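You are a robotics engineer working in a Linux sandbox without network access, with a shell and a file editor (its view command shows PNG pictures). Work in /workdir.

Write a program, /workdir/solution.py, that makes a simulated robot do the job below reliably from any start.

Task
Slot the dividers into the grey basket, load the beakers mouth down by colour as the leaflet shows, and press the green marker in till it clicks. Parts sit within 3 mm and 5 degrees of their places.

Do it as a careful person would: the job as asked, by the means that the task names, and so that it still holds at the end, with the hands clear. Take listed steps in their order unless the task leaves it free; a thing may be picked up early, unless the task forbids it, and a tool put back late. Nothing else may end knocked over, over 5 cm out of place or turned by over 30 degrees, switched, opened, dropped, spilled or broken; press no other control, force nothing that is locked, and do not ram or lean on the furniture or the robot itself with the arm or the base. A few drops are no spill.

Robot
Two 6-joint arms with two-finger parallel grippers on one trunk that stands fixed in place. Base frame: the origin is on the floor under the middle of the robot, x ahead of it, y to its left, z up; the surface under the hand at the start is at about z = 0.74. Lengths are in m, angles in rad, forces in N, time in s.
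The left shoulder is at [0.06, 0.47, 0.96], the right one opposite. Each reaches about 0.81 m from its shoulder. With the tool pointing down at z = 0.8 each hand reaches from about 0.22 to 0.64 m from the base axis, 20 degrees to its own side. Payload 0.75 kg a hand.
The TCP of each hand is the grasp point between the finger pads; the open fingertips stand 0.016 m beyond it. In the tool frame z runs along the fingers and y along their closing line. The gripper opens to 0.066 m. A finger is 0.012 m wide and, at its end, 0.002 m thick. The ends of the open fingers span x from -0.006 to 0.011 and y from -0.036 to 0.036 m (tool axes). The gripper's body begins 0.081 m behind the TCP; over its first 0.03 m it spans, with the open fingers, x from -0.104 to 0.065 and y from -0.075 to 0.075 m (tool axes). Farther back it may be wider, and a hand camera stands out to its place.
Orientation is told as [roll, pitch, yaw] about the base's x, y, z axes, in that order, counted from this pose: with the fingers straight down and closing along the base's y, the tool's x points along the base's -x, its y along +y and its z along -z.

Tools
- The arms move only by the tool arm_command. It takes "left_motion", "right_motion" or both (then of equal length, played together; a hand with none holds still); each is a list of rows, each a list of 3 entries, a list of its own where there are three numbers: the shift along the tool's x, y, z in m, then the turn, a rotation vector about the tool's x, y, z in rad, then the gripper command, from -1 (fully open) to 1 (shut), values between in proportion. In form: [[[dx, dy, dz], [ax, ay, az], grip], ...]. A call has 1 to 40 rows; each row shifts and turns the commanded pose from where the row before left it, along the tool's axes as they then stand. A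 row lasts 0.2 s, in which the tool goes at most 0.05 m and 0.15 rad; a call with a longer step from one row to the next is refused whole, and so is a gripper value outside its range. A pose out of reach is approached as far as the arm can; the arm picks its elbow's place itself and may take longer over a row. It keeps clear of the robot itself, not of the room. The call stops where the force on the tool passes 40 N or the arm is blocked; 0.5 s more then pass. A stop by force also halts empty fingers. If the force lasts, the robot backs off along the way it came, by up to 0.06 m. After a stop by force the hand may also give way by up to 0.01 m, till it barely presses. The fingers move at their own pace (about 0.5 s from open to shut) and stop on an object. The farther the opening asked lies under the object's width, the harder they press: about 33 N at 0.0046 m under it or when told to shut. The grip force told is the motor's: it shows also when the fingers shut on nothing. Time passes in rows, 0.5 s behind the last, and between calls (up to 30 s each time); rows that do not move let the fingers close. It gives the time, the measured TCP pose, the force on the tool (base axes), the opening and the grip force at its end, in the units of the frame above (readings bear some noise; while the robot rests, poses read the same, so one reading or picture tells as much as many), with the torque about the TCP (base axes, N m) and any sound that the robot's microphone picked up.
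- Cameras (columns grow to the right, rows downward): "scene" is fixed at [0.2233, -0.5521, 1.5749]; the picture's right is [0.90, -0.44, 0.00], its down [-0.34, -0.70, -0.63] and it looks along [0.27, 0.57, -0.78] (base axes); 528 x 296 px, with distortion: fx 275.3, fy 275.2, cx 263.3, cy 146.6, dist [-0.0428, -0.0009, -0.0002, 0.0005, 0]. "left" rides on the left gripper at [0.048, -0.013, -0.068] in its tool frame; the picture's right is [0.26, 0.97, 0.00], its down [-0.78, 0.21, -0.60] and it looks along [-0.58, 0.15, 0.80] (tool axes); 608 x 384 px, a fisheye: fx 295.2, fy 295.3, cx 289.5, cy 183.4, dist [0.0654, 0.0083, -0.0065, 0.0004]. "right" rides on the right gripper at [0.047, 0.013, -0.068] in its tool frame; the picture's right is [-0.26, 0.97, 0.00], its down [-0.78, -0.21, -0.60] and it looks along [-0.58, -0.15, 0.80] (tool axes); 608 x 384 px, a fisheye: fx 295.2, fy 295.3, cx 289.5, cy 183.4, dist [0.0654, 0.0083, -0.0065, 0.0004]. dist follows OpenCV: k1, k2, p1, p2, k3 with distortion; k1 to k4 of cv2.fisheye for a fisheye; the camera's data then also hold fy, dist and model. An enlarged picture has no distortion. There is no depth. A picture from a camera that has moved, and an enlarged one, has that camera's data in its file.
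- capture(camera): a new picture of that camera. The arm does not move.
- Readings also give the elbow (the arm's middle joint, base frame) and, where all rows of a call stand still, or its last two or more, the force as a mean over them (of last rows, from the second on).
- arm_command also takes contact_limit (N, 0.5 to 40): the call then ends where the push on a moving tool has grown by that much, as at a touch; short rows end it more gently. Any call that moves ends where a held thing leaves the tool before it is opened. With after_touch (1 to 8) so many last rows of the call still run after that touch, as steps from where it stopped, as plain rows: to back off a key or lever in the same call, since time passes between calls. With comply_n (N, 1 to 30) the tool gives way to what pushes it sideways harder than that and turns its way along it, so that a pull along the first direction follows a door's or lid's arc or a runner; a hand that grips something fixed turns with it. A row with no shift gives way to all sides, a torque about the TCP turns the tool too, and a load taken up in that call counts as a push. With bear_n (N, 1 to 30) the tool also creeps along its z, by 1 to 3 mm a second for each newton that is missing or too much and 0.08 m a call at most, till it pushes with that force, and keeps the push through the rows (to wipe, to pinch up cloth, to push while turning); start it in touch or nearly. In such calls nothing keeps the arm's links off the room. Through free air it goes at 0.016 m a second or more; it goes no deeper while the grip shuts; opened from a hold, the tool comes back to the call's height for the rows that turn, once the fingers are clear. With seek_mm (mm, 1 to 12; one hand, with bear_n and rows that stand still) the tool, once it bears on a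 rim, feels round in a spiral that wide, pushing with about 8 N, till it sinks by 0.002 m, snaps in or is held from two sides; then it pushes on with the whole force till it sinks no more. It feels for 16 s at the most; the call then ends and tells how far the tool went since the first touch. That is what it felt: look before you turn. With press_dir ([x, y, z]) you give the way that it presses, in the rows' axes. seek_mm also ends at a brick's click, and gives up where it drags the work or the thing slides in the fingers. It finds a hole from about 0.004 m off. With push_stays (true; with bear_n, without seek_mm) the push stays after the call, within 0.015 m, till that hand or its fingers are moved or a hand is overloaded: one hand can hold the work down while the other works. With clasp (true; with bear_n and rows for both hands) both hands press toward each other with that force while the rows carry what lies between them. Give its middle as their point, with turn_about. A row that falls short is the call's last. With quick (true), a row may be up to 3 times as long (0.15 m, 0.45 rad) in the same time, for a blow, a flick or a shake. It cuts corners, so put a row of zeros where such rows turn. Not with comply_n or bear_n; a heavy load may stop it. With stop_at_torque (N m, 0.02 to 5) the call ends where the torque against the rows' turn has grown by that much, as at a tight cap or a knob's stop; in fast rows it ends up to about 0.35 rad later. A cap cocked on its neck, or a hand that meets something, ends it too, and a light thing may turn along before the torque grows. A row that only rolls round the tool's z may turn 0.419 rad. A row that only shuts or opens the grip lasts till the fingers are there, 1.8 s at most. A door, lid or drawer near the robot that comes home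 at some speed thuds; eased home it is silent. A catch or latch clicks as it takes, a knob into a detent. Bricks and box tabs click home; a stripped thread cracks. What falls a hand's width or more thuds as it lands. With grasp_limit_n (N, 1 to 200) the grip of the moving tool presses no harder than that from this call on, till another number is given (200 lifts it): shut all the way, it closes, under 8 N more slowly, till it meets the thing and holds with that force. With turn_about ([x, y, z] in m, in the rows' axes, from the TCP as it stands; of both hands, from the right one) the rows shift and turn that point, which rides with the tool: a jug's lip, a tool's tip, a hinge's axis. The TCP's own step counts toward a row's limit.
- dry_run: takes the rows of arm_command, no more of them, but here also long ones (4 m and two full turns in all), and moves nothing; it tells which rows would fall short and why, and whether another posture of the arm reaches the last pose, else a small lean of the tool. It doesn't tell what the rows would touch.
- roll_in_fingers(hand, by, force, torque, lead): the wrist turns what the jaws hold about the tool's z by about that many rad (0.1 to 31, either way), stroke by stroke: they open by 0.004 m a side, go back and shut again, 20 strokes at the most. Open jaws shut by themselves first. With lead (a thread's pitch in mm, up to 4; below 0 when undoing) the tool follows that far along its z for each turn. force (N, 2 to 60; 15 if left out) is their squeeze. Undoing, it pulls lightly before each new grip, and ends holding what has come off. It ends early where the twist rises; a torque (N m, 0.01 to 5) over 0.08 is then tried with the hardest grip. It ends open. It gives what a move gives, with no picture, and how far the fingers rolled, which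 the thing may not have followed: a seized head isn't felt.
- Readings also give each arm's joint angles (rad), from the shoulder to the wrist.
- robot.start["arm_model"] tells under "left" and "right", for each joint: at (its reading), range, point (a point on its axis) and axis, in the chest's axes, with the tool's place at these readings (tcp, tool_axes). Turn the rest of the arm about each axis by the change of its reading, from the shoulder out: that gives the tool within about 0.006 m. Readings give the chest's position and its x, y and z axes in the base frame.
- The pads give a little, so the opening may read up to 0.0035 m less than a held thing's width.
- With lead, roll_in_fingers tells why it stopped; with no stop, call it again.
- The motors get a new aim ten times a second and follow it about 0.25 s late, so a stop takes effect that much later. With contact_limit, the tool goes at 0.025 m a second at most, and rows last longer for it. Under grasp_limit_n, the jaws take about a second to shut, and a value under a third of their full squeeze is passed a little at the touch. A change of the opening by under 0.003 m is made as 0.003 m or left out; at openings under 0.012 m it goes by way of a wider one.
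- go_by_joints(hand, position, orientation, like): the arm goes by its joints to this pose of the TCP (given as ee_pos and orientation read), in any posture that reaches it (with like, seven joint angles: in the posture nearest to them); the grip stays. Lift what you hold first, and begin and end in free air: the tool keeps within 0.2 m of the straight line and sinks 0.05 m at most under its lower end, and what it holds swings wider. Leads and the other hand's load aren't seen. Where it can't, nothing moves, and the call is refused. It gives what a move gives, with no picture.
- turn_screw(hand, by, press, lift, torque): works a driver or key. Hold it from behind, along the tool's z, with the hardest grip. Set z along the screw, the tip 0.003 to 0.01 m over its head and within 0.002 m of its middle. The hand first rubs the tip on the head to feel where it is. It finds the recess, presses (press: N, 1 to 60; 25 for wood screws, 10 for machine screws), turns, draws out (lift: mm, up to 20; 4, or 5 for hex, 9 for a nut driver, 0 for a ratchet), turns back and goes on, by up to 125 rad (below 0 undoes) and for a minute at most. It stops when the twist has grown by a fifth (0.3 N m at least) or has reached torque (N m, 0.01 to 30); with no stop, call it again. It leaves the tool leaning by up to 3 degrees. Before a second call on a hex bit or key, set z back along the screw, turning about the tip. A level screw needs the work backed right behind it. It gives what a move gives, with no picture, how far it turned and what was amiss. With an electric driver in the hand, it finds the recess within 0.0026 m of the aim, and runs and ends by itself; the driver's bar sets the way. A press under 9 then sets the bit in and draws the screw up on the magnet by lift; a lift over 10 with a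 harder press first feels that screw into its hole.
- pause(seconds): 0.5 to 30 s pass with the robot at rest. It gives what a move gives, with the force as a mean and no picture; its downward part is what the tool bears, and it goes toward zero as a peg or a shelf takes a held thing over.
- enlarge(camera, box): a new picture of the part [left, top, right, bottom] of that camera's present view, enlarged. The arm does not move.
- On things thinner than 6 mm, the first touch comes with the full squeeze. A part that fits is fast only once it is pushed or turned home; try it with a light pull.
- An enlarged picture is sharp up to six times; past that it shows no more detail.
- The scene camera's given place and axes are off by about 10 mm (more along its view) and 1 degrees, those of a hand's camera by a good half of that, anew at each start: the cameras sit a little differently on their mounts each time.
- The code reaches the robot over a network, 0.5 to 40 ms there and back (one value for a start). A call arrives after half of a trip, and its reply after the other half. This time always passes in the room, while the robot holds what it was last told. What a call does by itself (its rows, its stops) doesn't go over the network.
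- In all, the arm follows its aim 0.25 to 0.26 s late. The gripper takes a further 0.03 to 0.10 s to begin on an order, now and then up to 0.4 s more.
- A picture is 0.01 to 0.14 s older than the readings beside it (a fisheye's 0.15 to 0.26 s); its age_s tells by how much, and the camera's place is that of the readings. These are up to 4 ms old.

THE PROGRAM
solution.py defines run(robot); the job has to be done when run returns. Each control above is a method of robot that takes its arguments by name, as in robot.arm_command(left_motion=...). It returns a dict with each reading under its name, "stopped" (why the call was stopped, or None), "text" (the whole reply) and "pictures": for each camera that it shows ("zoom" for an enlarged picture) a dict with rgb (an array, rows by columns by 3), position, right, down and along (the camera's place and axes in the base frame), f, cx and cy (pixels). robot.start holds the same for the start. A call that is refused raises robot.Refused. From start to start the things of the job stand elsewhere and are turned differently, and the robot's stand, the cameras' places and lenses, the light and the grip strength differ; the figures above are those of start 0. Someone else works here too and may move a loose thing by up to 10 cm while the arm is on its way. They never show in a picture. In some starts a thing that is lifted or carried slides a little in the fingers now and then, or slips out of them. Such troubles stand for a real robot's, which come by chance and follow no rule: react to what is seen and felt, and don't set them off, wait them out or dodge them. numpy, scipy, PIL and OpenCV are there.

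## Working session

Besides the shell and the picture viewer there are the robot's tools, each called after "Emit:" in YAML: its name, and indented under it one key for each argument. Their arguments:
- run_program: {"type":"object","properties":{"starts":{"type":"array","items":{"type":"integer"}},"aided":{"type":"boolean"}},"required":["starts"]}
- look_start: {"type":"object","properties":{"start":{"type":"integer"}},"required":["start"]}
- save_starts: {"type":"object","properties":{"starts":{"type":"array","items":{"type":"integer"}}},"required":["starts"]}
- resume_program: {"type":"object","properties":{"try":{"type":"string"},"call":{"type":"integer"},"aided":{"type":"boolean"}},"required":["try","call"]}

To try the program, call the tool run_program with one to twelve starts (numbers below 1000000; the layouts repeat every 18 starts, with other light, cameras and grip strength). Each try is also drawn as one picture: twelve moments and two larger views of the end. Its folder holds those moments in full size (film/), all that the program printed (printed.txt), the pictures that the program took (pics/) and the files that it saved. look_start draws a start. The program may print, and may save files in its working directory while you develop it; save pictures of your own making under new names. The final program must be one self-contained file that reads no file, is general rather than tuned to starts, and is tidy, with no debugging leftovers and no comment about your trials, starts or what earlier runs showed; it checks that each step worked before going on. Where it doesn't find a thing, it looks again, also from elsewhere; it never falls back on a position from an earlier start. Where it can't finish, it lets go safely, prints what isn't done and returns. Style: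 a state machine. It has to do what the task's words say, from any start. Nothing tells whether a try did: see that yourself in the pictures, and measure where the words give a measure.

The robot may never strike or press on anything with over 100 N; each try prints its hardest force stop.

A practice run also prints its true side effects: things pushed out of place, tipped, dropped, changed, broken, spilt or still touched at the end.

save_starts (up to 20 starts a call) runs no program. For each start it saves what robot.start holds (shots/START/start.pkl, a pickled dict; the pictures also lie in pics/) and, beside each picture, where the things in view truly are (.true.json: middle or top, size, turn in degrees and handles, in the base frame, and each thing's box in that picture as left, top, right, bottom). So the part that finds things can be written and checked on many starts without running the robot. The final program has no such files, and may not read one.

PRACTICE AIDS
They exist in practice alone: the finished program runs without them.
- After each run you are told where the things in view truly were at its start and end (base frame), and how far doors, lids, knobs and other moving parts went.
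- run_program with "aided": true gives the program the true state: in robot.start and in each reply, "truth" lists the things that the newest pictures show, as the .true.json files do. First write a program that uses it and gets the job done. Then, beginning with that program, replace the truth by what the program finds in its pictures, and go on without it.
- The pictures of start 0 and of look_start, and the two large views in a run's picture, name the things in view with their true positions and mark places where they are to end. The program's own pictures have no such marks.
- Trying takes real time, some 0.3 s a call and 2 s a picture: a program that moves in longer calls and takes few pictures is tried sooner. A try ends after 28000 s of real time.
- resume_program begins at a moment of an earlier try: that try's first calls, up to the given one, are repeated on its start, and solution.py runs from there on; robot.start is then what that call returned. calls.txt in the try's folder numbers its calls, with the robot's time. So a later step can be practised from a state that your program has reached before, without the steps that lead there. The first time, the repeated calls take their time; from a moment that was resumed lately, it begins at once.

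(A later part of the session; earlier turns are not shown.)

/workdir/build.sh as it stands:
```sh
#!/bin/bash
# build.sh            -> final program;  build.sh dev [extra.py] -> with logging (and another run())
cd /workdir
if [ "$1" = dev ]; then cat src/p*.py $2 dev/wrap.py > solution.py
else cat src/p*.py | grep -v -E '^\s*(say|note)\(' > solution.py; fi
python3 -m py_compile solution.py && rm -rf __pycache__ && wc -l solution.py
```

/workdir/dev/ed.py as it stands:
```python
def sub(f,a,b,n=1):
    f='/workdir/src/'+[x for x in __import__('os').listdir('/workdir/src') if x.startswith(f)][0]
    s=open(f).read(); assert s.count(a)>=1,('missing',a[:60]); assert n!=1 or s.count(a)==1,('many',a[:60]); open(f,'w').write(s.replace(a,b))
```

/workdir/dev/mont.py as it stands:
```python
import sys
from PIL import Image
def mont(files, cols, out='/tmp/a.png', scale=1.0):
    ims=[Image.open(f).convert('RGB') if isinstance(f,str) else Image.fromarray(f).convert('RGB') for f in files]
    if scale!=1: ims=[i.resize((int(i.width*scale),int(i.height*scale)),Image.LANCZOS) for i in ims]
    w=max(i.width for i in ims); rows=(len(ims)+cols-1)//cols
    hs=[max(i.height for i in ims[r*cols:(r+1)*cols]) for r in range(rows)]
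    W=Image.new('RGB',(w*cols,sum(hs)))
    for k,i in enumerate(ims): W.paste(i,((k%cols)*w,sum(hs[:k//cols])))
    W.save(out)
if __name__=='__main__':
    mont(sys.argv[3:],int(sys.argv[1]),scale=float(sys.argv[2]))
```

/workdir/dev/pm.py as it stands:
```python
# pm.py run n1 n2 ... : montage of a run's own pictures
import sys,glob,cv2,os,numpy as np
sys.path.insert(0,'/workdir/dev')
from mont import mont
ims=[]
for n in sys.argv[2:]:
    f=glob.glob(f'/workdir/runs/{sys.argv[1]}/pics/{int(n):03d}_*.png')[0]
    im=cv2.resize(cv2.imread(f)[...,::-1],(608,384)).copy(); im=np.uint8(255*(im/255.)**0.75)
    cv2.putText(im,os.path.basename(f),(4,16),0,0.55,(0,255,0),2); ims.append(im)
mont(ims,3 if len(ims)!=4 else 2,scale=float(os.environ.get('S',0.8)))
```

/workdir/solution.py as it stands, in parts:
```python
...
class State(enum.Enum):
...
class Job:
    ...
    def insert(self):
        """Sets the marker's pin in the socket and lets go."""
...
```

```bash
cd /workdir && grep -n -B8 -A22 'test catch' runs/045_start1069/say.txt | sed -E 's/ +/ /g' | cut -c1-150; grep -h TRUTH runs/045*/say.txt
```

```text
58- 203.2 CHOOSE
59- 203.2 move left black divider from [526.39 334.73 746. ] to [535.98 71.13 746. ] final tilt 0.25
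60- 203.2 PICK
61- 210.9 stand 0.84 27 [-0.37 0. 0.02 0.04 0.04 1.4 ]
62- 212.8 settle 0 [-0.12 1.47 0.44]
63- 218.0 settle 4 [-0.59 -0.55 -0.09]
64- 218.9 gap 2.9 [-0.48 -0.45 0.21 0.16 2.34 1.29]
65- 222.7 settle 2 [-0.33 0.36 0.33]
66: 223.6 TROUBLE test catch 0.0029
67- 225.2 TROUBLE test: stopped 
68- 225.2 PUT_BACK
69- 228.0 settle 2 [ 0.69 -0.04 -0.9 -0.05 0.16 -0.65]
70- 237.6 CHOOSE
71- 237.6 move left black divider from [526.39 334.73 746. ] to [535.98 71.13 746. ] final tilt 0.25
72- 237.6 PICK
73- 249.8 stand 0.80 35 [ 0.77 -0.23 0.04 -1.25 -0.57 3.04]
74- 251.8 settle 0 [ 0.89 1.12 -1.3 ]
75- 255.2 settle 2 [-0.59 0.31 -0.56]
76- 256.2 gap 0.0 [-1.09 -0.59 -1.26 -2.63 2.53 4.28]
77- 256.2 TROUBLE the left hand has missed the black divider 
78- 256.2 RECOVER
79- 268.8 basket left 0.85 971 [ 0.02 -0.13 0.16 -1.58 1.89 0.85]
80- 268.8 sight blue beaker 0.25 9 [1. 1.] [13.29 -7.66 0. 0. 0. -0. ] False
81- 268.8 CHOOSE
82- 268.8 SCAN
83- 272.9 stand 0.71
84- 278.2 read stand 0.79 ['white', 'black', 'white']
85- 285.0 read stand 0.59 ['white', 'black', 'white']
86- 293.4 read stand 0.80 ['black', 'white', 'black', 'white']
87- 322.4 sight red beaker 0.17 7 [1. 1.] [ 7.76 -2.77 0. 0. 0. -0. ] False
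88- 339.0 CHOOSE
   0.0 TRUTH 0.9 0.2 0.3 1.3 2.1 1.0 1.5 1.4 0.2 0.6 1.6 1.1 1.1 1.4
   0.0 TRUTH 0.6 0.5 0.7 1.0 0.3 1.0 1.7 0.9 1.3 1.8 0.8 1.2 0.4 0.6
   0.0 TRUTH 0.5 1.0 1.5 1.5 1.8 0.8 1.4 2.0 1.6 0.9 1.7 0.2 0.5 1.0
   0.0 TRUTH ? 0.2 ? ? ? ? ? ? ? ? ? ? ? ?
   0.0 TRUTH 0.6 1.1 0.3 0.3 0.5 1.0 1.5 0.6 0.2 1.6 1.2 1.1 1.9 1.4
   0.0 TRUTH 0.7 0.2 1.6 0.7 1.9 0.9 0.7 0.8 0.5 0.9 0.4 1.0 1.9 1.0/2
```

View /workdir/runs/045_start1069/film.png

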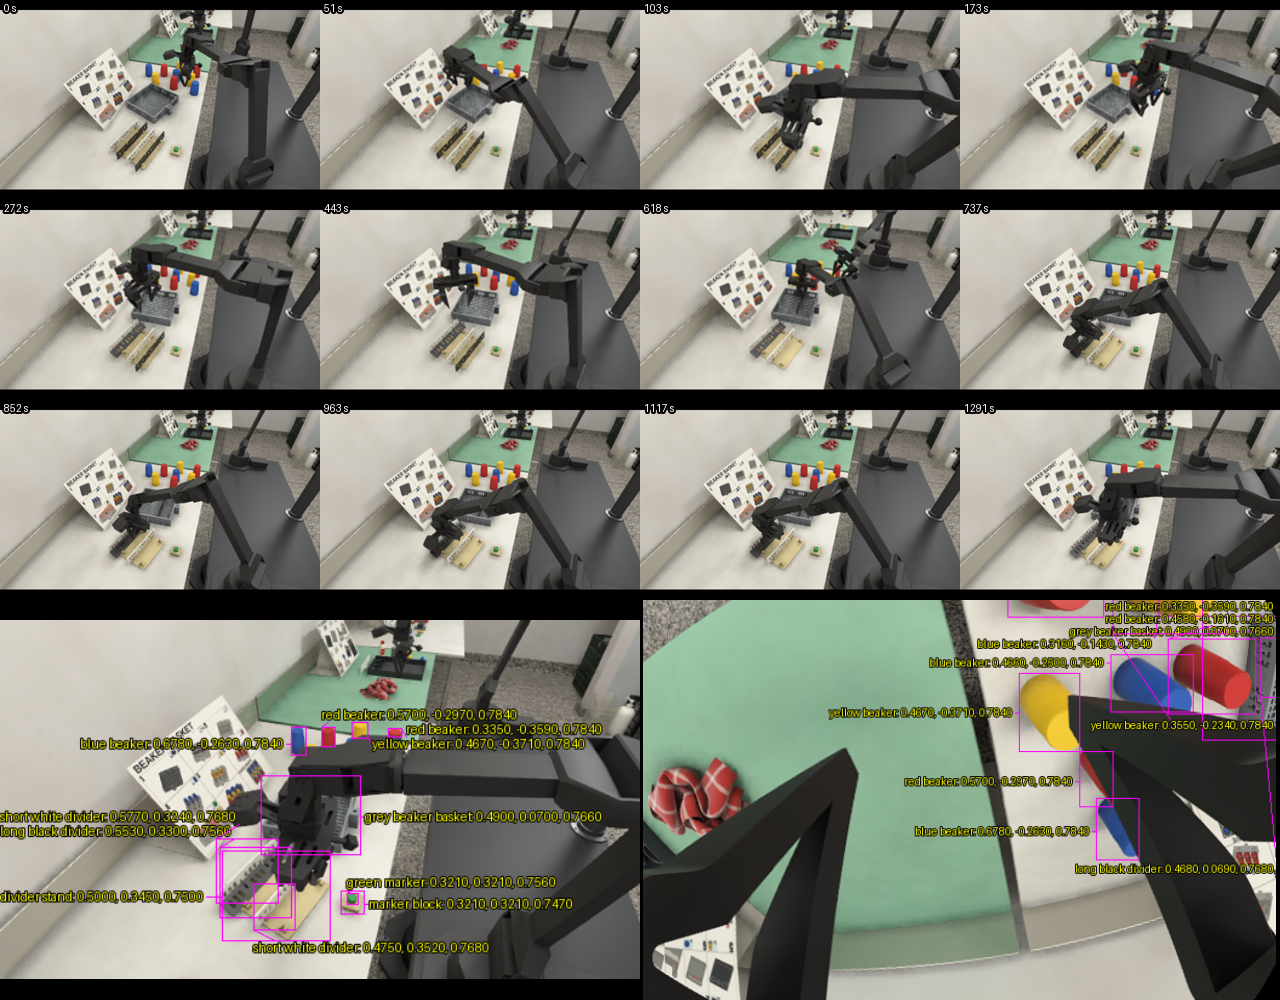

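```bash
cd /workdir && python3 - <<'E'
import sys; sys.path.insert(0,'/workdir/dev')
from ed import sub
sub('p7', "A part whose lift was stopped may hang by its edge, so it is taken anew.", "A beaker whose lift was stopped may hang by its edge, so it is taken anew.")
sub('p7', """        return State.PUT_BACK if state is State.PICK and self.move.arm.holds else State.RECOVER
""", """        if state is State.PICK and isinstance(self.move.part, Beaker) and self.move.arm.holds:
            return State.PUT_BACK
        return State.RECOVER
""")
E
./build.sh && python3 /tmp/unused.py | tail -n 2; diff /tmp/final_v1.py solution.py; cp solution.py /tmp/final_v2.py; rm -rf /tmp/src_046; cp -r src /tmp/src_046
cat > dev/judge.py <<'E'
# judge.py : reads "truly, at the end" lines on stdin (start number first) and gives each part's distance from its seat in mm
import re,sys,numpy as np
from scipy.optimize import minimize
for line in sys.stdin:
    if not line.strip(): continue
    tag,rest=line.split(' ',1); v=np.array(rest.split(),float); b,pts=v[:3],v[3:].reshape(-1,2)
    seats=np.array([(x,y) for x in (-75,0,75) for y in (-70,0,70)]+[(0,35),(0,-35),(37.5,0),(-37.5,0),(0,-123)])+[0,13]
    def errs(a):
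        c,s=np.cos(np.radians(a)),np.sin(np.radians(a)); w=b[:2]+seats@np.array([[c,s],[-s,c]])
        return np.linalg.norm(pts[:,None]-w,axis=2).min(1)
    a=min(b[2]+np.linspace(-.5,.5,21),key=lambda a:(errs(a)**2).sum()); print(tag,errs(a).round(1),'max %.1f'%errs(a).max())
E
```

```text
2852 solution.py
longest line 130 0
[]
2342c2342
<     """The state machine: each state is a method that gives the next state, and any trouble leads to RECOVER."""
---
>     """The state machine: each state is a method that gives the next state, or else raises a trouble."""
2357,2363c2357
<                 self.counts['troubles in a row'] += 1
<                 if state is State.PICK or state in CARRY.values():
<                     self.move.arm.mishaps.append((self.move.start if state is State.PICK else self.move.end) @ self.move.grasp)
<                 if state is State.FINISH:
<                     state = State.DONE
<                 else:
<                     state = State.RECOVER if self.counts['troubles in a row'] < MOST_TROUBLES else State.FINISH
---
>                 state = self.after_trouble(state)
2367a2362,2374
> 
>     def after_trouble(self, state):
>         """The state that follows a trouble. A beaker whose lift was stopped may hang by its edge, so it is taken anew."""
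>         self.counts['troubles in a row'] += 1
>         if state is State.PICK or state in CARRY.values():
>             self.move.arm.mishaps.append((self.move.start if state is State.PICK else self.move.end) @ self.move.grasp)
>         if state is State.FINISH:
>             return State.DONE
>         if self.counts['troubles in a row'] >= MOST_TROUBLES:
>             return State.FINISH
>         if state is State.PICK and isinstance(self.move.part, Beaker) and self.move.arm.holds:
>             return State.PUT_BACK
>         return State.RECOVER
```

Emit:
run_program:
  starts: [224,225,226,227,228,229,230,231,232,233,234,235]

```text
start 224: the program ran to its end; ended at 1279 s after 954 calls; force stops 0; side effects: none; picture: runs/046_start224/film.png
truly, at the start (base frame, m): grey beaker basket middle [0.435, 0.04, 0.766], turned -98.0 degrees; long black divider middle [0.405, 0.312, 0.768], turned -82.0 degrees; short white divider middle [0.456, 0.319, 0.768], turned 98.0 degrees; long black divider middle [0.508, 0.327, 0.768], turned -82.0 degrees; short white divider middle [0.559, 0.334, 0.768], turned 98.0 degrees; blue beaker middle [0.344, -0.203, 0.784], turned 89.0 degrees; blue beaker middle [0.448, -0.285, 0.784], turned 81.0 degrees; blue beaker middle [0.535, -0.391, 0.784], turned 81.0 degrees; yellow beaker middle [0.293, -0.299, 0.784], turned 65.0 degrees; yellow beaker middle [0.413, -0.387, 0.784], turned 100.0 degrees; yellow beaker middle [0.577, -0.153, 0.784], turned 93.0 degrees; red beaker middle [0.327, -0.427, 0.784], turned 112.0 degrees; red beaker middle [0.468, -0.207, 0.784], turned 90.0 degrees; red beaker middle [0.546, -0.264, 0.784], turned 88.0 degrees; green marker middle [0.293, 0.222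, 0.756], turned -70.0 degrees; marker block middle [0.293, 0.222, 0.747], turned -70.0 degrees
truly, at the end (base frame, m): grey beaker basket middle [0.438, 0.038, 0.766], turned -98.0 degrees; long black divider middle [0.416, 0.041, 0.768], turned -98.0 degrees; short white divider middle [0.456, 0.073, 0.768], turned 172.0 degrees; long black divider middle [0.485, 0.031, 0.768], turned -98.0 degrees; short white divider middle [0.446, -0.002, 0.768], turned 172.0 degrees; blue beaker middle [0.53, 0.101, 0.79], turned 116.0 degrees; blue beaker middle [0.511, -0.047, 0.79], turned 108.0 degrees; blue beaker middle [0.52, 0.027, 0.79], turned 104.0 degrees; yellow beaker middle [0.46, 0.11, 0.79], turned 126.0 degrees; yellow beaker middle [0.441, -0.039, 0.79], turned 127.0 degrees; yellow beaker middle [0.451, 0.035, 0.79], turned 108.0 degrees; red beaker middle [0.373, -0.03, 0.79], turned 139.0 degrees; red beaker middle [0.382, 0.046, 0.79], turned 104.0 degrees; red beaker middle [0.391, 0.12, 0.79], turned 129.0 degrees; green marker middle [0.329, 0.053, 0.794], turned -66.0 degrees; steel baffle middle [0.465, 0.581, 0.749], turned -90.0 degrees

start 225: the program ran to its end; ended at 1341 s after 960 calls; force stops 0; side effects: none; picture: runs/046_start225/film.png
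truly, at the start (base frame, m): grey beaker basket middle [0.529, 0.044, 0.766], turned 161.0 degrees; long black divider middle [0.546, 0.354, 0.768], turned -82.0 degrees; short white divider middle [0.597, 0.361, 0.768], turned 98.0 degrees; long black divider middle [0.648, 0.369, 0.768], turned -82.0 degrees; short white divider middle [0.7, 0.376, 0.768], turned 98.0 degrees; blue beaker middle [0.362, -0.162, 0.784], turned 106.0 degrees; blue beaker middle [0.525, -0.247, 0.784], turned 119.0 degrees; blue beaker middle [0.693, -0.323, 0.784], turned 87.0 degrees; yellow beaker middle [0.403, -0.246, 0.784], turned 83.0 degrees; yellow beaker middle [0.551, -0.364, 0.784], turned 106.0 degrees; yellow beaker middle [0.627, -0.173, 0.784], turned 93.0 degrees; red beaker middle [0.429, -0.389, 0.784], turned 97.0 degrees; red beaker middle [0.531, -0.155, 0.784], turned 90.0 degrees; red beaker middle [0.749, -0.197, 0.784], turned 93.0 degrees; green marker middle [0.442, 0.291, 0.756], turned -111.0 degrees; marker block middle [0.442, 0.291, 0.747], turned -111.0 degrees
truly, at the end (base frame, m): grey beaker basket middle [0.511, 0.072, 0.766], turned 178.0 degrees; long black divider middle [0.512, 0.094, 0.768], turned -2.0 degrees; short white divider middle [0.474, 0.06, 0.768], turned 88.0 degrees; long black divider middle [0.51, 0.024, 0.768], turned -2.0 degrees; short white divider middle [0.548, 0.058, 0.768], turned 88.0 degrees; blue beaker middle [0.433, -0.008, 0.79], turned 115.0 degrees; blue beaker middle [0.509, -0.01, 0.79], turned 139.0 degrees; blue beaker middle [0.583, -0.013, 0.79], turned 117.0 degrees; yellow beaker middle [0.586, 0.056, 0.79], turned 126.0 degrees; yellow beaker middle [0.436, 0.061, 0.79], turned 149.0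 degrees; yellow beaker middle [0.511, 0.059, 0.79], turned 124.0 degrees; red beaker middle [0.589, 0.126, 0.79], turned 169.0 degrees; red beaker middle [0.437, 0.131, 0.79], turned 77.0 degrees; red beaker middle [0.514, 0.129, 0.79], turned 23.0 degrees; green marker middle [0.516, 0.182, 0.795], turned -147.0 degrees; marker block middle [0.443, 0.29, 0.747], turned -111.0 degrees

start 226: the program ran to its end; ended at 1588 s after 1155 calls; force stops 0; side effects: none; picture: runs/046_start226/film.png
truly, at the start (base frame, m): grey beaker basket middle [0.537, 0.049, 0.766], turned -74.0 degrees; long black divider middle [0.443, 0.436, 0.768], turned -126.0 degrees; short white divider middle [0.485, 0.405, 0.768], turned 54.0 degrees; long black divider middle [0.527, 0.375, 0.768], turned -126.0 degrees; short white divider middle [0.569, 0.345, 0.768], turned 54.0 degrees; blue beaker middle [0.322, -0.097, 0.784], turned 84.0 degrees; blue beaker middle [0.474, -0.258, 0.784], turned 82.0 degrees; blue beaker middle [0.657, -0.353, 0.784], turned 116.0 degrees; yellow beaker middle [0.336, -0.255, 0.784], turned 66.0 degrees; yellow beaker middle [0.562, -0.342, 0.784], turned 72.0 degrees; yellow beaker middle [0.594, -0.172, 0.784], turned 90.0 degrees; red beaker middle [0.42, -0.357, 0.784], turned 114.0 degrees; red beaker middle [0.462, -0.16, 0.784], turned 92.0 degrees; red beaker middle [0.682, -0.232, 0.784], turned 63.0 degrees; green marker middle [0.313, 0.279, 0.756], turned -76.0 degrees; marker block middle [0.313, 0.279, 0.747], turned -76.0 degrees
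truly, at the end (base frame, m): grey beaker basket middle [0.499, 0.071, 0.766], turned -97.0 degrees; long black divider middle [0.477, 0.074, 0.768], turned 83.0 degrees; short white divider middle [0.516, 0.108, 0.768], turned -7.0 degrees; long black divider middle [0.546, 0.066, 0.768], turned 83.0 degrees; short white divider middle [0.507, 0.033, 0.768], turned -7.0 degrees; blue beaker middle [0.581, 0.061, 0.79], turned 110.0 degrees; blue beaker middle [0.591, 0.135, 0.79], turned 141.0 degrees; blue beaker middle [0.572, -0.013, 0.79], turned 141.0 degrees; yellow beaker middle [0.52, 0.143, 0.79], turned 115.0 degrees; yellow beaker middle [0.502, -0.005, 0.79], turned 110.0 degrees; yellow beaker middle [0.51, 0.069, 0.79], turned 117.0 degrees; red beaker middle [0.451, 0.153, 0.79], turned -163.0 degrees; red beaker middle [0.433, 0.004, 0.79], turned 96.0 degrees; red beaker middle [0.441, 0.078, 0.79], turned 101.0 degrees; green marker middle [0.39, 0.085, 0.795], turned -72.0 degrees; divider stand middle [0.505, 0.391, 0.75], turned -126.0 degrees
pick: the left hand has missed the red beaker

start 227: the program ran to its end; ended at 1381 s after 1004 calls; force stops 0; side effects: none; picture: runs/046_start227/film.png
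truly, at the start (base frame, m): grey beaker basket middle [0.508, -0.013, 0.766], turned -100.0 degrees; long black divider middle [0.443, 0.275, 0.768], turned -75.0 degrees; short white divider middle [0.493, 0.288, 0.768], turned 105.0 degrees; long black divider middle [0.544, 0.301, 0.768], turned -75.0 degrees; short white divider middle [0.594, 0.314, 0.768], turned 105.0 degrees; blue beaker middle [0.32, -0.224, 0.784], turned 70.0 degrees; blue beaker middle [0.458, -0.33, 0.784], turned 92.0 degrees; blue beaker middle [0.68, -0.45, 0.784], turned 111.0 degrees; yellow beaker middle [0.316, -0.342, 0.784], turned 120.0 degrees; yellow beaker middle [0.469, -0.433, 0.784], turned 97.0 degrees; yellow beaker middle [0.611, -0.244, 0.784], turned 64.0 degrees; red beaker middle [0.33, -0.431, 0.784], turned 87.0 degrees; red beaker middle [0.485, -0.218, 0.784], turned 89.0 degrees; red beaker middle [0.621, -0.347, 0.784], turned 87.0 degrees; green marker middle [0.323, 0.199, 0.756], turned -61.0 degrees; marker block middle [0.323, 0.199, 0.747], turned -61.0 degrees
truly, at the end (base frame, m): grey beaker basket middle [0.482, 0.011, 0.766], turned -94.0 degrees; long black divider middle [0.46, 0.012, 0.768], turned -94.0 degrees; short white divider middle [0.498, 0.047, 0.768], turned 176.0 degrees; long black divider middle [0.53, 0.007, 0.768], turned -94.0 degrees; short white divider middle [0.492, -0.028, 0.768], turned 176.0 degrees; blue beaker middle [0.571, 0.079, 0.79], turned 112.0 degrees; blue beaker middle [0.559, -0.07, 0.79], turned 114.0 degrees; blue beaker middle [0.564, 0.005, 0.79], turned 151.0 degrees; yellow beaker middle [0.5, 0.084, 0.79], turned -175.0 degrees; yellow beaker middle [0.49, -0.065, 0.79], turned 127.0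 degrees; yellow beaker middle [0.494, 0.01, 0.79], turned 94.0 degrees; red beaker middle [0.42, -0.06, 0.79], turned 117.0 degrees; red beaker middle [0.425, 0.015, 0.79], turned 103.0 degrees; red beaker middle [0.429, 0.089, 0.79], turned 139.0 degrees; green marker middle [0.372, 0.018, 0.794], turned -41.0 degrees; black filter handle middle [0.35, 0.6, 0.765], turned -90.0 degrees

start 228: the program ran to its end; ended at 1502 s after 1098 calls; force stops 0; side effects: none; picture: runs/046_start228/film.png
truly, at the start (base frame, m): grey beaker basket middle [0.409, 0.058, 0.766], turned -90.0 degrees; long black divider middle [0.446, 0.386, 0.768], turned -122.0 degrees; short white divider middle [0.49, 0.358, 0.768], turned 58.0 degrees; long black divider middle [0.534, 0.331, 0.768], turned -122.0 degrees; short white divider middle [0.578, 0.303, 0.768], turned 58.0 degrees; blue beaker middle [0.318, -0.137, 0.784], turned 78.0 degrees; blue beaker middle [0.435, -0.24, 0.784], turned 105.0 degrees; blue beaker middle [0.53, -0.364, 0.784], turned 87.0 degrees; yellow beaker middle [0.283, -0.243, 0.784], turned 91.0 degrees; yellow beaker middle [0.445, -0.336, 0.784], turned 90.0 degrees; yellow beaker middle [0.517, -0.152, 0.784], turned 92.0 degrees; red beaker middle [0.333, -0.354, 0.784], turned 102.0 degrees; red beaker middle [0.433, -0.124, 0.784], turned 82.0 degrees; red beaker middle [0.545, -0.234, 0.784], turned 93.0 degrees; green marker middle [0.331, 0.291, 0.756], turned -104.0 degrees; marker block middle [0.331, 0.291, 0.747], turned -104.0 degrees
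truly, at the end (base frame, m): grey beaker basket middle [0.411, 0.054, 0.766], turned -90.0 degrees; long black divider middle [0.389, 0.054, 0.768], turned 90.0 degrees; short white divider middle [0.424, 0.091, 0.768], turned 0.0 degrees; long black divider middle [0.458, 0.054, 0.768], turned 90.0 degrees; short white divider middle [0.424, 0.016, 0.768], turned 0.0 degrees; blue beaker middle [0.495, 0.129, 0.79], turned 98.0 degrees; blue beaker middle [0.494, -0.022, 0.79], turned 128.0 degrees; blue beaker middle [0.493, 0.054, 0.79], turned -171.0 degrees; yellow beaker middle [0.425, 0.129, 0.79], turned 119.0 degrees; yellow beaker middle [0.423, -0.022, 0.79], turned 113.0 degrees; yellow beaker middle [0.424, 0.054, 0.79], turned 110.0 degrees; red beaker middle [0.353, -0.02, 0.79], turned 122.0 degrees; red beaker middle [0.354, 0.054, 0.79], turned 97.0 degrees; red beaker middle [0.354, 0.128, 0.79], turned 139.0 degrees; green marker middle [0.301, 0.053, 0.794], turned -92.0 degrees; marker block middle [0.332, 0.29, 0.747], turned -104.0 degrees
pick: the blue beaker has left the left hand

start 229: the program ran to its end; ended at 1415 s after 978 calls; force stops 0; side effects: none; picture: runs/046_start229/film.png
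truly, at the start (base frame, m): grey beaker basket middle [0.517, 0.223, 0.766], turned -91.0 degrees; long black divider middle [0.398, 0.499, 0.768], turned -89.0 degrees; short white divider middle [0.45, 0.5, 0.768], turned 91.0 degrees; long black divider middle [0.502, 0.501, 0.768], turned -89.0 degrees; short white divider middle [0.554, 0.502, 0.768], turned 91.0 degrees; blue beaker middle [0.4, 0.041, 0.784], turned 104.0 degrees; blue beaker middle [0.474, -0.108, 0.784], turned 79.0 degrees; blue beaker middle [0.595, -0.229, 0.784], turned 101.0 degrees; yellow beaker middle [0.362, -0.101, 0.784], turned 72.0 degrees; yellow beaker middle [0.467, -0.192, 0.784], turned 81.0 degrees; yellow beaker middle [0.574, 0.003, 0.784], turned 111.0 degrees; red beaker middle [0.352, -0.218, 0.784], turned 98.0 degrees; red beaker middle [0.482, -0.023, 0.784], turned 84.0 degrees; red beaker middle [0.617, -0.094, 0.784], turned 85.0 degrees; green marker middle [0.295, 0.349, 0.756], turned -101.0 degrees; divider stand middle [0.476, 0.5, 0.75], turned -89.0 degrees
truly, at the end (base frame, m): grey beaker basket middle [0.519, 0.222, 0.766], turned -91.0 degrees; long black divider middle [0.568, 0.22, 0.768], turned 89.0 degrees; short white divider middle [0.532, 0.184, 0.768], turned -1.0 degrees; long black divider middle [0.497, 0.222, 0.768], turned 89.0 degrees; short white divider middle [0.533, 0.259, 0.768], turned -1.0 degrees; blue beaker middle [0.601, 0.145, 0.79], turned 116.0 degrees; blue beaker middle [0.603, 0.295, 0.79], turned 124.0 degrees; blue beaker middle [0.601, 0.22, 0.79], turned 177.0 degrees; yellow beaker middle [0.532, 0.221, 0.79], turned 94.0 degrees; yellow beaker middle [0.533, 0.296, 0.79], turned 147.0 degrees; yellow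 beaker middle [0.53, 0.146, 0.79], turned 110.0 degrees; red beaker middle [0.463, 0.297, 0.79], turned 130.0 degrees; red beaker middle [0.461, 0.147, 0.79], turned 94.0 degrees; red beaker middle [0.461, 0.222, 0.79], turned 129.0 degrees; green marker middle [0.409, 0.223, 0.794], turned -102.0 degrees; divider stand middle [0.474, 0.5, 0.75], turned -89.0 degrees

start 230: the program ran to its end; ended at 1515 s after 1090 calls; force stops 0; side effects: none; picture: runs/046_start230/film.png
truly, at the start (base frame, m): grey beaker basket middle [0.504, -0.025, 0.766], turned -76.0 degrees; long black divider middle [0.424, 0.298, 0.768], turned -108.0 degrees; short white divider middle [0.474, 0.283, 0.768], turned 72.0 degrees; long black divider middle [0.523, 0.267, 0.768], turned -108.0 degrees; short white divider middle [0.573, 0.251, 0.768], turned 72.0 degrees; blue beaker middle [0.315, -0.222, 0.784], turned 85.0 degrees; blue beaker middle [0.492, -0.332, 0.784], turned 91.0 degrees; blue beaker middle [0.636, -0.464, 0.784], turned 98.0 degrees; yellow beaker middle [0.378, -0.307, 0.784], turned 84.0 degrees; yellow beaker middle [0.493, -0.427, 0.784], turned 57.0 degrees; yellow beaker middle [0.576, -0.263, 0.784], turned 77.0 degrees; red beaker middle [0.361, -0.465, 0.784], turned 120.0 degrees; red beaker middle [0.491, -0.242, 0.784], turned 104.0 degrees; red beaker middle [0.656, -0.297, 0.784], turned 91.0 degrees; green marker middle [0.296, 0.084, 0.756], turned -97.0 degrees; marker block middle [0.296, 0.084, 0.747], turned -97.0 degrees
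truly, at the end (base frame, m): grey beaker basket middle [0.443, -0.068, 0.766], turned -94.0 degrees; long black divider middle [0.492, -0.071, 0.768], turned 86.0 degrees; short white divider middle [0.453, -0.105, 0.768], turned -4.0 degrees; long black divider middle [0.421, -0.066, 0.768], turned -94.0 degrees; short white divider middle [0.459, -0.031, 0.768], turned 176.0 degrees; blue beaker middle [0.532, 0.002, 0.79], turned 115.0 degrees; blue beaker middle [0.521, -0.148, 0.79], turned 110.0 degrees; blue beaker middle [0.526, -0.074, 0.79], turned 138.0 degrees; yellow beaker middle [0.451, -0.143, 0.79], turned 101.0 degrees; yellow beaker middle [0.463, 0.007, 0.79], turned 109.0 degrees; yellow beaker middle [0.456, -0.068, 0.79], turned 89.0 degrees; red beaker middle [0.38, -0.138, 0.79], turned 160.0 degrees; red beaker middle [0.386, -0.063, 0.79], turned 120.0 degrees; red beaker middle [0.392, 0.012, 0.79], turned 169.0 degrees; green marker middle [0.334, -0.059, 0.794], turned -68.0 degrees; black filter handle middle [0.35, 0.6, 0.765], turned -90.0 degrees
pick: the left hand cannot get round the basket
set: the yellow beaker has left the right hand
set: the red beaker has left the right hand

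start 231: the program ran to its end; ended at 1655 s after 1305 calls; force stops 0; side effects: beaker rack on the floor; divider long on the floor; picture: runs/046_start231/film.png
truly, at the start (base frame, m): grey beaker basket middle [0.532, 0.062, 0.766], turned 22.0 degrees; long black divider middle [0.521, 0.358, 0.768], turned -89.0 degrees; short white divider middle [0.573, 0.359, 0.768], turned 91.0 degrees; long black divider middle [0.625, 0.359, 0.768], turned -89.0 degrees; short white divider middle [0.677, 0.36, 0.768], turned 91.0 degrees; blue beaker middle [0.407, -0.158, 0.784], turned 61.0 degrees; blue beaker middle [0.501, -0.249, 0.784], turned 93.0 degrees; blue beaker middle [0.653, -0.324, 0.784], turned 86.0 degrees; yellow beaker middle [0.41, -0.261, 0.784], turned 85.0 degrees; yellow beaker middle [0.549, -0.355, 0.784], turned 83.0 degrees; yellow beaker middle [0.647, -0.173, 0.784], turned 92.0 degrees; red beaker middle [0.449, -0.381, 0.784], turned 65.0 degrees; red beaker middle [0.505, -0.153, 0.784], turned 82.0 degrees; red beaker middle [0.631, -0.247, 0.784], turned 90.0 degrees; green marker middle [0.373, 0.268, 0.756], turned -109.0 degrees; marker block middle [0.373, 0.268, 0.747], turned -109.0 degrees
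truly, at the end (base frame, m): grey beaker basket middle [-0.083, 0.428, 0.028], turned -167.0 degrees; long black divider middle [0.155, 0.149, 0.048], turned -76.0 degrees; short white divider middle [0.569, 0.359, 0.768], turned 91.0 degrees; long black divider middle [0.063, 0.456, 0.002], turned 173.0 degrees; short white divider middle [0.673, 0.361, 0.768], turned 91.0 degrees; blue beaker middle [0.407, -0.158, 0.784], turned 61.0 degrees; blue beaker middle [0.501, -0.249, 0.784], turned 93.0 degrees; blue beaker middle [0.653, -0.324, 0.784], turned 86.0 degrees; yellow beaker middle [0.41, -0.261, 0.784], turned 85.0 degrees; yellow beaker middle [0.549, -0.355, 0.784], turned 83.0 degrees; yellow beaker middle [0.647, -0.173, 0.784], turned 92.0 degrees; red beaker middle [0.449, -0.381, 0.784], turned 65.0 degrees; red beaker middle [0.505, -0.153, 0.784], turned 82.0 degrees; red beaker middle [0.631, -0.247, 0.784], turned 90.0 degrees; green marker middle [0.358, 0.376, 0.756], turned -96.0 degrees; marker block middle [0.357, 0.375, 0.747], turned -98.0 degrees
slot: the black divider has left the left hand
slot: the divider does not go into its grooves
slot: the divider does not go into its grooves
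slot: the divider does not go into its grooves
slot: the divider does not go into its grooves
slot: the divider does not go into its grooves
slot: a pose is out of the left arm's reach
slot: the black divider has left the left hand
recover: the basket is not to be seen
recover: the basket is not to be seen
recover: the basket is not to be seen
recover: the basket is not to be seen
not done: a black divider is not in its place
not done: a black divider is not in its place
not done: a white divider is not in its place
not done: a white divider is not in its place
not done: a blue beaker is not in its place
not done: a blue beaker is not in its place
not done: a blue beaker is not in its place
not done: a yellow beaker is not in its place
not done: a yellow beaker is not in its place
not done: a yellow beaker is not in its place
not done: a red beaker is not in its place
not done: a red beaker is not in its place
not done: a red beaker is not in its place
not done: a green marker is not in its place
not done: the basket is not back where it stood

start 232: the program ran to its end; ended at 1343 s after 997 calls; force stops 0; side effects: none; picture: runs/046_start232/film.png
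truly, at the start (base frame, m): grey beaker basket middle [0.467, 0.033, 0.766], turned -88.0 degrees; long black divider middle [0.45, 0.316, 0.768], turned -83.0 degrees; short white divider middle [0.502, 0.322, 0.768], turned 97.0 degrees; long black divider middle [0.554, 0.329, 0.768], turned -83.0 degrees; short white divider middle [0.605, 0.335, 0.768], turned 97.0 degrees; blue beaker middle [0.287, -0.149, 0.784], turned 112.0 degrees; blue beaker middle [0.414, -0.287, 0.784], turned 96.0 degrees; blue beaker middle [0.627, -0.371, 0.784], turned 81.0 degrees; yellow beaker middle [0.33, -0.282, 0.784], turned 76.0 degrees; yellow beaker middle [0.5, -0.421, 0.784], turned 113.0 degrees; yellow beaker middle [0.527, -0.148, 0.784], turned 79.0 degrees; red beaker middle [0.325, -0.388, 0.784], turned 122.0 degrees; red beaker middle [0.399, -0.19, 0.784], turned 86.0 degrees; red beaker middle [0.501, -0.266, 0.784], turned 91.0 degrees; green marker middle [0.336, 0.219, 0.756], turned -116.0 degrees; marker block middle [0.336, 0.219, 0.747], turned -116.0 degrees
truly, at the end (base frame, m): grey beaker basket middle [0.457, 0.045, 0.766], turned -89.0 degrees; long black divider middle [0.435, 0.045, 0.768], turned -89.0 degrees; short white divider middle [0.47, 0.082, 0.768], turned -179.0 degrees; long black divider middle [0.505, 0.046, 0.768], turned -89.0 degrees; short white divider middle [0.47, 0.008, 0.768], turned -179.0 degrees; blue beaker middle [0.54, 0.046, 0.79], turned 112.0 degrees; blue beaker middle [0.538, 0.12, 0.79], turned 175.0 degrees; blue beaker middle [0.541, -0.03, 0.79], turned 116.0 degrees; yellow beaker middle [0.469, 0.12, 0.79], turned 133.0 degrees; yellow beaker middle [0.471, -0.031, 0.79], turned 147.0 degrees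; yellow beaker middle [0.47, 0.045, 0.79], turned 114.0 degrees; red beaker middle [0.401, -0.03, 0.79], turned 155.0 degrees; red beaker middle [0.4, 0.044, 0.79], turned 108.0 degrees; red beaker middle [0.4, 0.119, 0.79], turned -179.0 degrees; green marker middle [0.347, 0.043, 0.794], turned -93.0 degrees; steel baffle middle [0.465, 0.581, 0.749], turned -90.0 degrees

start 233: the program ran to its end; ended at 1202 s after 875 calls; force stops 0; side effects: none; picture: runs/046_start233/film.png
truly, at the start (base frame, m): grey beaker basket middle [0.392, 0.024, 0.766], turned -3.0 degrees; long black divider middle [0.407, 0.28, 0.768], turned -53.0 degrees; short white divider middle [0.448, 0.312, 0.768], turned 127.0 degrees; long black divider middle [0.49, 0.343, 0.768], turned -53.0 degrees; short white divider middle [0.531, 0.375, 0.768], turned 127.0 degrees; blue beaker middle [0.302, -0.149, 0.784], turned 91.0 degrees; blue beaker middle [0.42, -0.235, 0.784], turned 101.0 degrees; blue beaker middle [0.531, -0.368, 0.784], turned 85.0 degrees; yellow beaker middle [0.313, -0.257, 0.784], turned 98.0 degrees; yellow beaker middle [0.445, -0.346, 0.784], turned 68.0 degrees; yellow beaker middle [0.584, -0.142, 0.784], turned 59.0 degrees; red beaker middle [0.336, -0.372, 0.784], turned 98.0 degrees; red beaker middle [0.445, -0.151, 0.784], turned 88.0 degrees; red beaker middle [0.56, -0.275, 0.784], turned 119.0 degrees; green marker middle [0.283, 0.202, 0.756], turned -66.0 degrees; marker block middle [0.283, 0.202, 0.747], turned -66.0 degrees
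truly, at the end (base frame, m): grey beaker basket middle [0.394, 0.023, 0.766], turned -3.0 degrees; long black divider middle [0.397, 0.071, 0.768], turned -3.0 degrees; short white divider middle [0.433, 0.035, 0.768], turned 87.0 degrees; long black divider middle [0.393, 0.001, 0.768], turned -3.0 degrees; short white divider middle [0.357, 0.038, 0.768], turned 87.0 degrees; blue beaker middle [0.473, 0.101, 0.79], turned 122.0 degrees; blue beaker middle [0.323, 0.11, 0.79], turned 133.0 degrees; blue beaker middle [0.398, 0.106, 0.79], turned 150.0 degrees; yellow beaker middle [0.319, 0.039, 0.79], turned 105.0 degrees; yellow beaker middle [0.395, 0.035, 0.79], turned 99.0 degrees; yellow beaker middle [0.47, 0.033, 0.79], turned 79.0 degrees; red beaker middle [0.317, -0.031, 0.79], turned 129.0 degrees; red beaker middle [0.392, -0.034, 0.79], turned 97.0 degrees; red beaker middle [0.467, -0.036, 0.79], turned 139.0 degrees; green marker middle [0.389, -0.087, 0.795], turned 10.0 degrees; divider stand middle [0.469, 0.327, 0.75], turned -53.0 degrees

start 234: the program ran to its end; ended at 1515 s after 1086 calls; force stops 0; side effects: none; picture: runs/046_start234/film.png
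truly, at the start (base frame, m): grey beaker basket middle [0.461, 0.056, 0.766], turned -72.0 degrees; long black divider middle [0.462, 0.364, 0.768], turned -78.0 degrees; short white divider middle [0.512, 0.375, 0.768], turned 102.0 degrees; long black divider middle [0.563, 0.387, 0.768], turned -78.0 degrees; short white divider middle [0.614, 0.398, 0.768], turned 102.0 degrees; blue beaker middle [0.329, -0.161, 0.784], turned 108.0 degrees; blue beaker middle [0.449, -0.258, 0.784], turned 92.0 degrees; blue beaker middle [0.608, -0.335, 0.784], turned 83.0 degrees; yellow beaker middle [0.31, -0.247, 0.784], turned 84.0 degrees; yellow beaker middle [0.465, -0.342, 0.784], turned 103.0 degrees; yellow beaker middle [0.584, -0.146, 0.784], turned 106.0 degrees; red beaker middle [0.322, -0.337, 0.784], turned 83.0 degrees; red beaker middle [0.418, -0.144, 0.784], turned 76.0 degrees; red beaker middle [0.576, -0.235, 0.784], turned 90.0 degrees; green marker middle [0.349, 0.337, 0.756], turned -118.0 degrees; marker block middle [0.349, 0.337, 0.747], turned -118.0 degrees
truly, at the end (base frame, m): grey beaker basket middle [0.456, 0.074, 0.766], turned -73.0 degrees; long black divider middle [0.435, 0.068, 0.768], turned -73.0 degrees; short white divider middle [0.457, 0.114, 0.768], turned -163.0 degrees; long black divider middle [0.502, 0.088, 0.768], turned -73.0 degrees; short white divider middle [0.479, 0.043, 0.768], turned -163.0 degrees; blue beaker middle [0.558, 0.027, 0.79], turned 120.0 degrees; blue beaker middle [0.535, 0.099, 0.79], turned 142.0 degrees; blue beaker middle [0.513, 0.17, 0.79], turned 167.0 degrees; yellow beaker middle [0.448, 0.149, 0.79], turned 137.0 degrees; yellow beaker middle [0.491, 0.006, 0.79], turned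 130.0 degrees; yellow beaker middle [0.469, 0.078, 0.79], turned 123.0 degrees; red beaker middle [0.424, -0.014, 0.79], turned 111.0 degrees; red beaker middle [0.403, 0.058, 0.79], turned 94.0 degrees; red beaker middle [0.38, 0.129, 0.79], turned 140.0 degrees; green marker middle [0.351, 0.042, 0.794], turned -113.0 degrees; marker block middle [0.349, 0.337, 0.747], turned -118.0 degrees

start 235: the program ran to its end; ended at 1409 s after 992 calls; force stops 0; side effects: none; picture: runs/046_start235/film.png
truly, at the start (base frame, m): grey beaker basket middle [0.478, 0.018, 0.766], turned 82.0 degrees; long black divider middle [0.454, 0.346, 0.768], turned -97.0 degrees; short white divider middle [0.506, 0.34, 0.768], turned 83.0 degrees; long black divider middle [0.558, 0.334, 0.768], turned -97.0 degrees; short white divider middle [0.609, 0.328, 0.768], turned 83.0 degrees; blue beaker middle [0.39, -0.197, 0.784], turned 83.0 degrees; blue beaker middle [0.54, -0.296, 0.784], turned 101.0 degrees; blue beaker middle [0.728, -0.345, 0.784], turned 103.0 degrees; yellow beaker middle [0.421, -0.283, 0.784], turned 116.0 degrees; yellow beaker middle [0.571, -0.39, 0.784], turned 109.0 degrees; yellow beaker middle [0.632, -0.209, 0.784], turned 65.0 degrees; red beaker middle [0.39, -0.381, 0.784], turned 93.0 degrees; red beaker middle [0.536, -0.174, 0.784], turned 68.0 degrees; red beaker middle [0.631, -0.293, 0.784], turned 94.0 degrees; green marker middle [0.352, 0.251, 0.756], turned -51.0 degrees; marker block middle [0.352, 0.251, 0.747], turned -51.0 degrees
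truly, at the end (base frame, m): grey beaker basket middle [0.449, 0.049, 0.766], turned 104.0 degrees; long black divider middle [0.403, 0.037, 0.768], turned -76.0 degrees; short white divider middle [0.428, 0.081, 0.768], turned -166.0 degrees; long black divider middle [0.471, 0.053, 0.768], turned -76.0 degrees; short white divider middle [0.446, 0.009, 0.768], turned -166.0 degrees; blue beaker middle [0.388, -0.045, 0.79], turned 87.0 degrees; blue beaker middle [0.369, 0.028, 0.79], turned 137.0 degrees; blue beaker middle [0.35, 0.101, 0.79], turned 174.0 degrees; yellow beaker middle [0.418, 0.119, 0.79], turned 153.0 degrees; yellow beaker middle [0.455, -0.027, 0.79], turned 156.0 degrees; yellow beaker middle [0.436, 0.045, 0.79], turned 102.0 degrees; red beaker middle [0.504, 0.063, 0.79], turned -5.0 degrees; red beaker middle [0.523, -0.009, 0.79], turned 71.0 degrees; red beaker middle [0.486, 0.135, 0.79], turned 108.0 degrees; green marker middle [0.555, 0.076, 0.794], turned 166.0 degrees; handle block middle [0.4, 0.65, 0.747], turned -90.0 degrees
```

View /workdir/runs/046_start231/film.png

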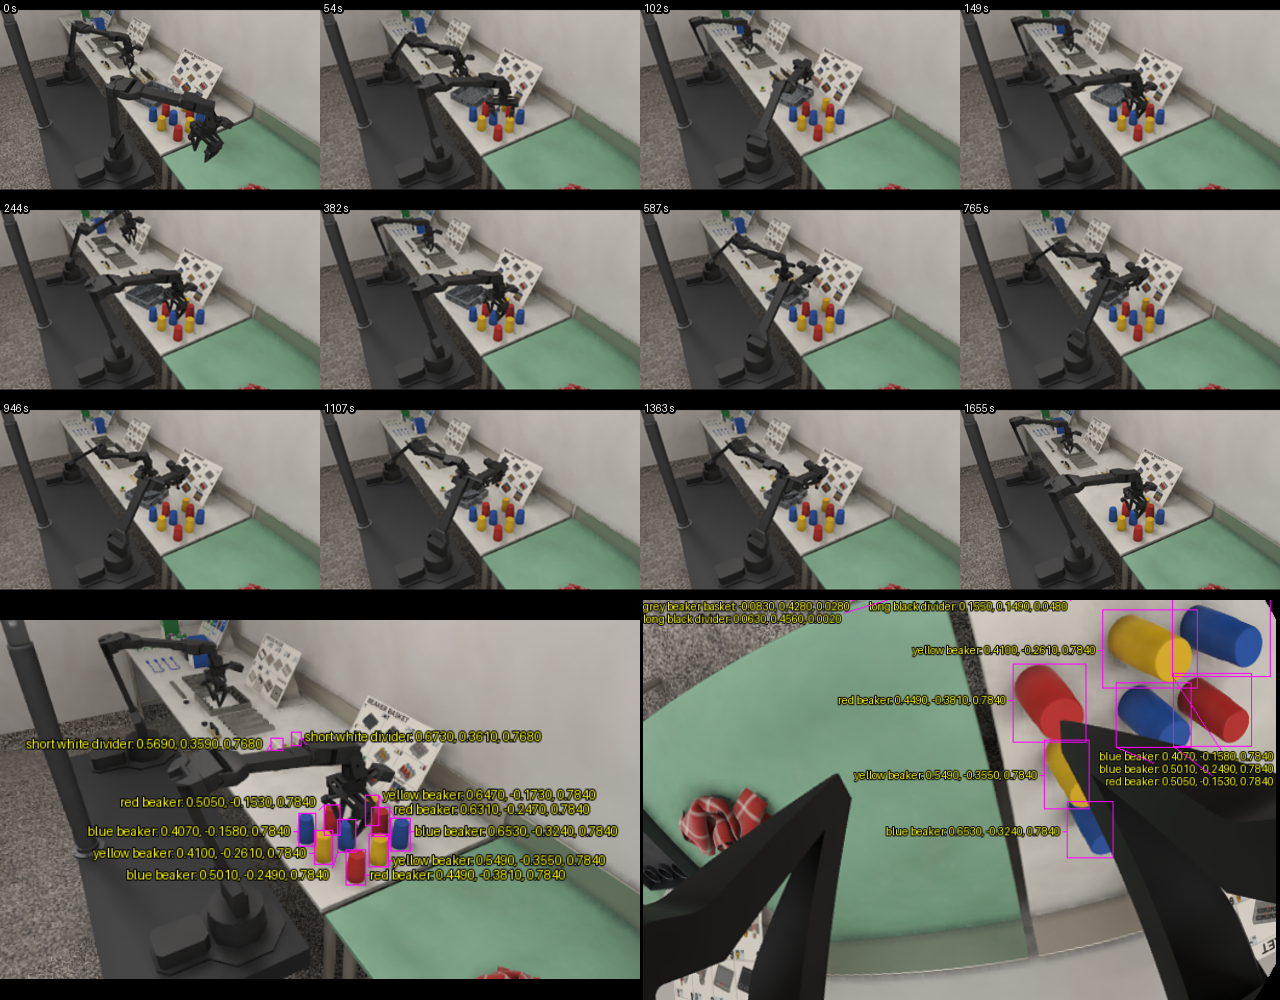

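```bash
cd /workdir; cat > dev/pt.py <<'E'
# pt.py run t0 t1 : the run's own pictures with their times
import sys,glob,os
run=sys.argv[1]; T=[l.split()[1] for l in open(f'/workdir/runs/{run}/calls.txt') if l.split()[-1] in('capture','enlarge')]
F=sorted((os.path.basename(f)[:-4] for f in glob.glob(f'/workdir/runs/{run}/pics/*.png')),key=lambda s:int(s.split('_')[0]))
F=[f for f in F if int(f.split('_')[0])>0]
print(len(T),len(F),' '.join(f'{f.replace("_left","L").replace("_right","R").replace("_zoom","z")}@{float(t):.0f}' for f,t in zip(F,T) if float(sys.argv[2])<=float(t)<=float(sys.argv[3])))
E
python3 dev/pt.py 046_start231 150 620;  python3 dev/pt.py 046_start230 100 330
```

```text
262 262 116R@154 120R@158 123R@166 127R@169 130R@176 135L@186 141L@197 152L@212 158L@219 173L@241 177L@245 180L@251 184L@258 187L@267 191L@273 194L@276 197L@280 200L@283 203L@286 207L@290 211R@296 214R@299 217R@302 221R@306 225L@313 228L@320 232L@327 235L@335 239L@343 242L@346 245L@349 248L@353 251L@356 254L@359 259R@368 262R@372 265R@375 268R@378 273L@388 276L@394 279L@399 283L@407 286L@413 289L@421 293L@427 296L@430 299L@434 302L@437 306R@444 309R@448 313R@451 316R@455 320L@463 323L@470 327L@476 330L@485 333L@493 336L@496 339L@499 343L@503 346L@506 349L@509 353R@521 356R@525 360R@528 363R@532 369L@545 386L@572 388R@573 390R@574 394L@579 396R@580 398R@581 411R@593 413R@594 416R@598 418R@599 430R@611 432R@612 436L@616 438R@617 441R@618
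166 166 084R@101 090L@112 095L@121 100R@129 104R@133 108R@141 111R@145 115R@152 120L@162 124L@169 127L@173 130L@176 134L@180 140L@189 159L@211 162z@212 165L@215 172R@228 184R@250 191L@263 207L@291 209z@292 213L@296 215z@297 231z@312 235z@315 248z@327
```

```bash
cd /workdir && python3 dev/pm.py 046_start231 158 173 180 184 225 369 386 388 394 413 416 436; python3 dev/pt.py 046_start231 1180 1500
```

```text
262 262 990z@1180 993z@1183 1007z@1197 1011L@1200 1013z@1202 1025z@1212 1036z@1222 1039z@1227 1045L@1231 1047z@1232 1054z@1238 1065z@1248 1068z@1252 1075R@1269 1082L@1290 1084z@1291 1092L@1298 1094z@1299 1107z@1311 1117z@1320 1120z@1324 1124L@1328 1126z@1329 1138z@1339 1149z@1350 1152z@1354 1159L@1360 1161z@1361 1173z@1371 1183z@1380 1186z@1384 1191L@1388 1193z@1390 1200z@1396 1210z@1405 1213z@1409 1220R@1426 1227L@1445 1229z@1446 1240R@1466 1246L@1483 1248z@1484
```

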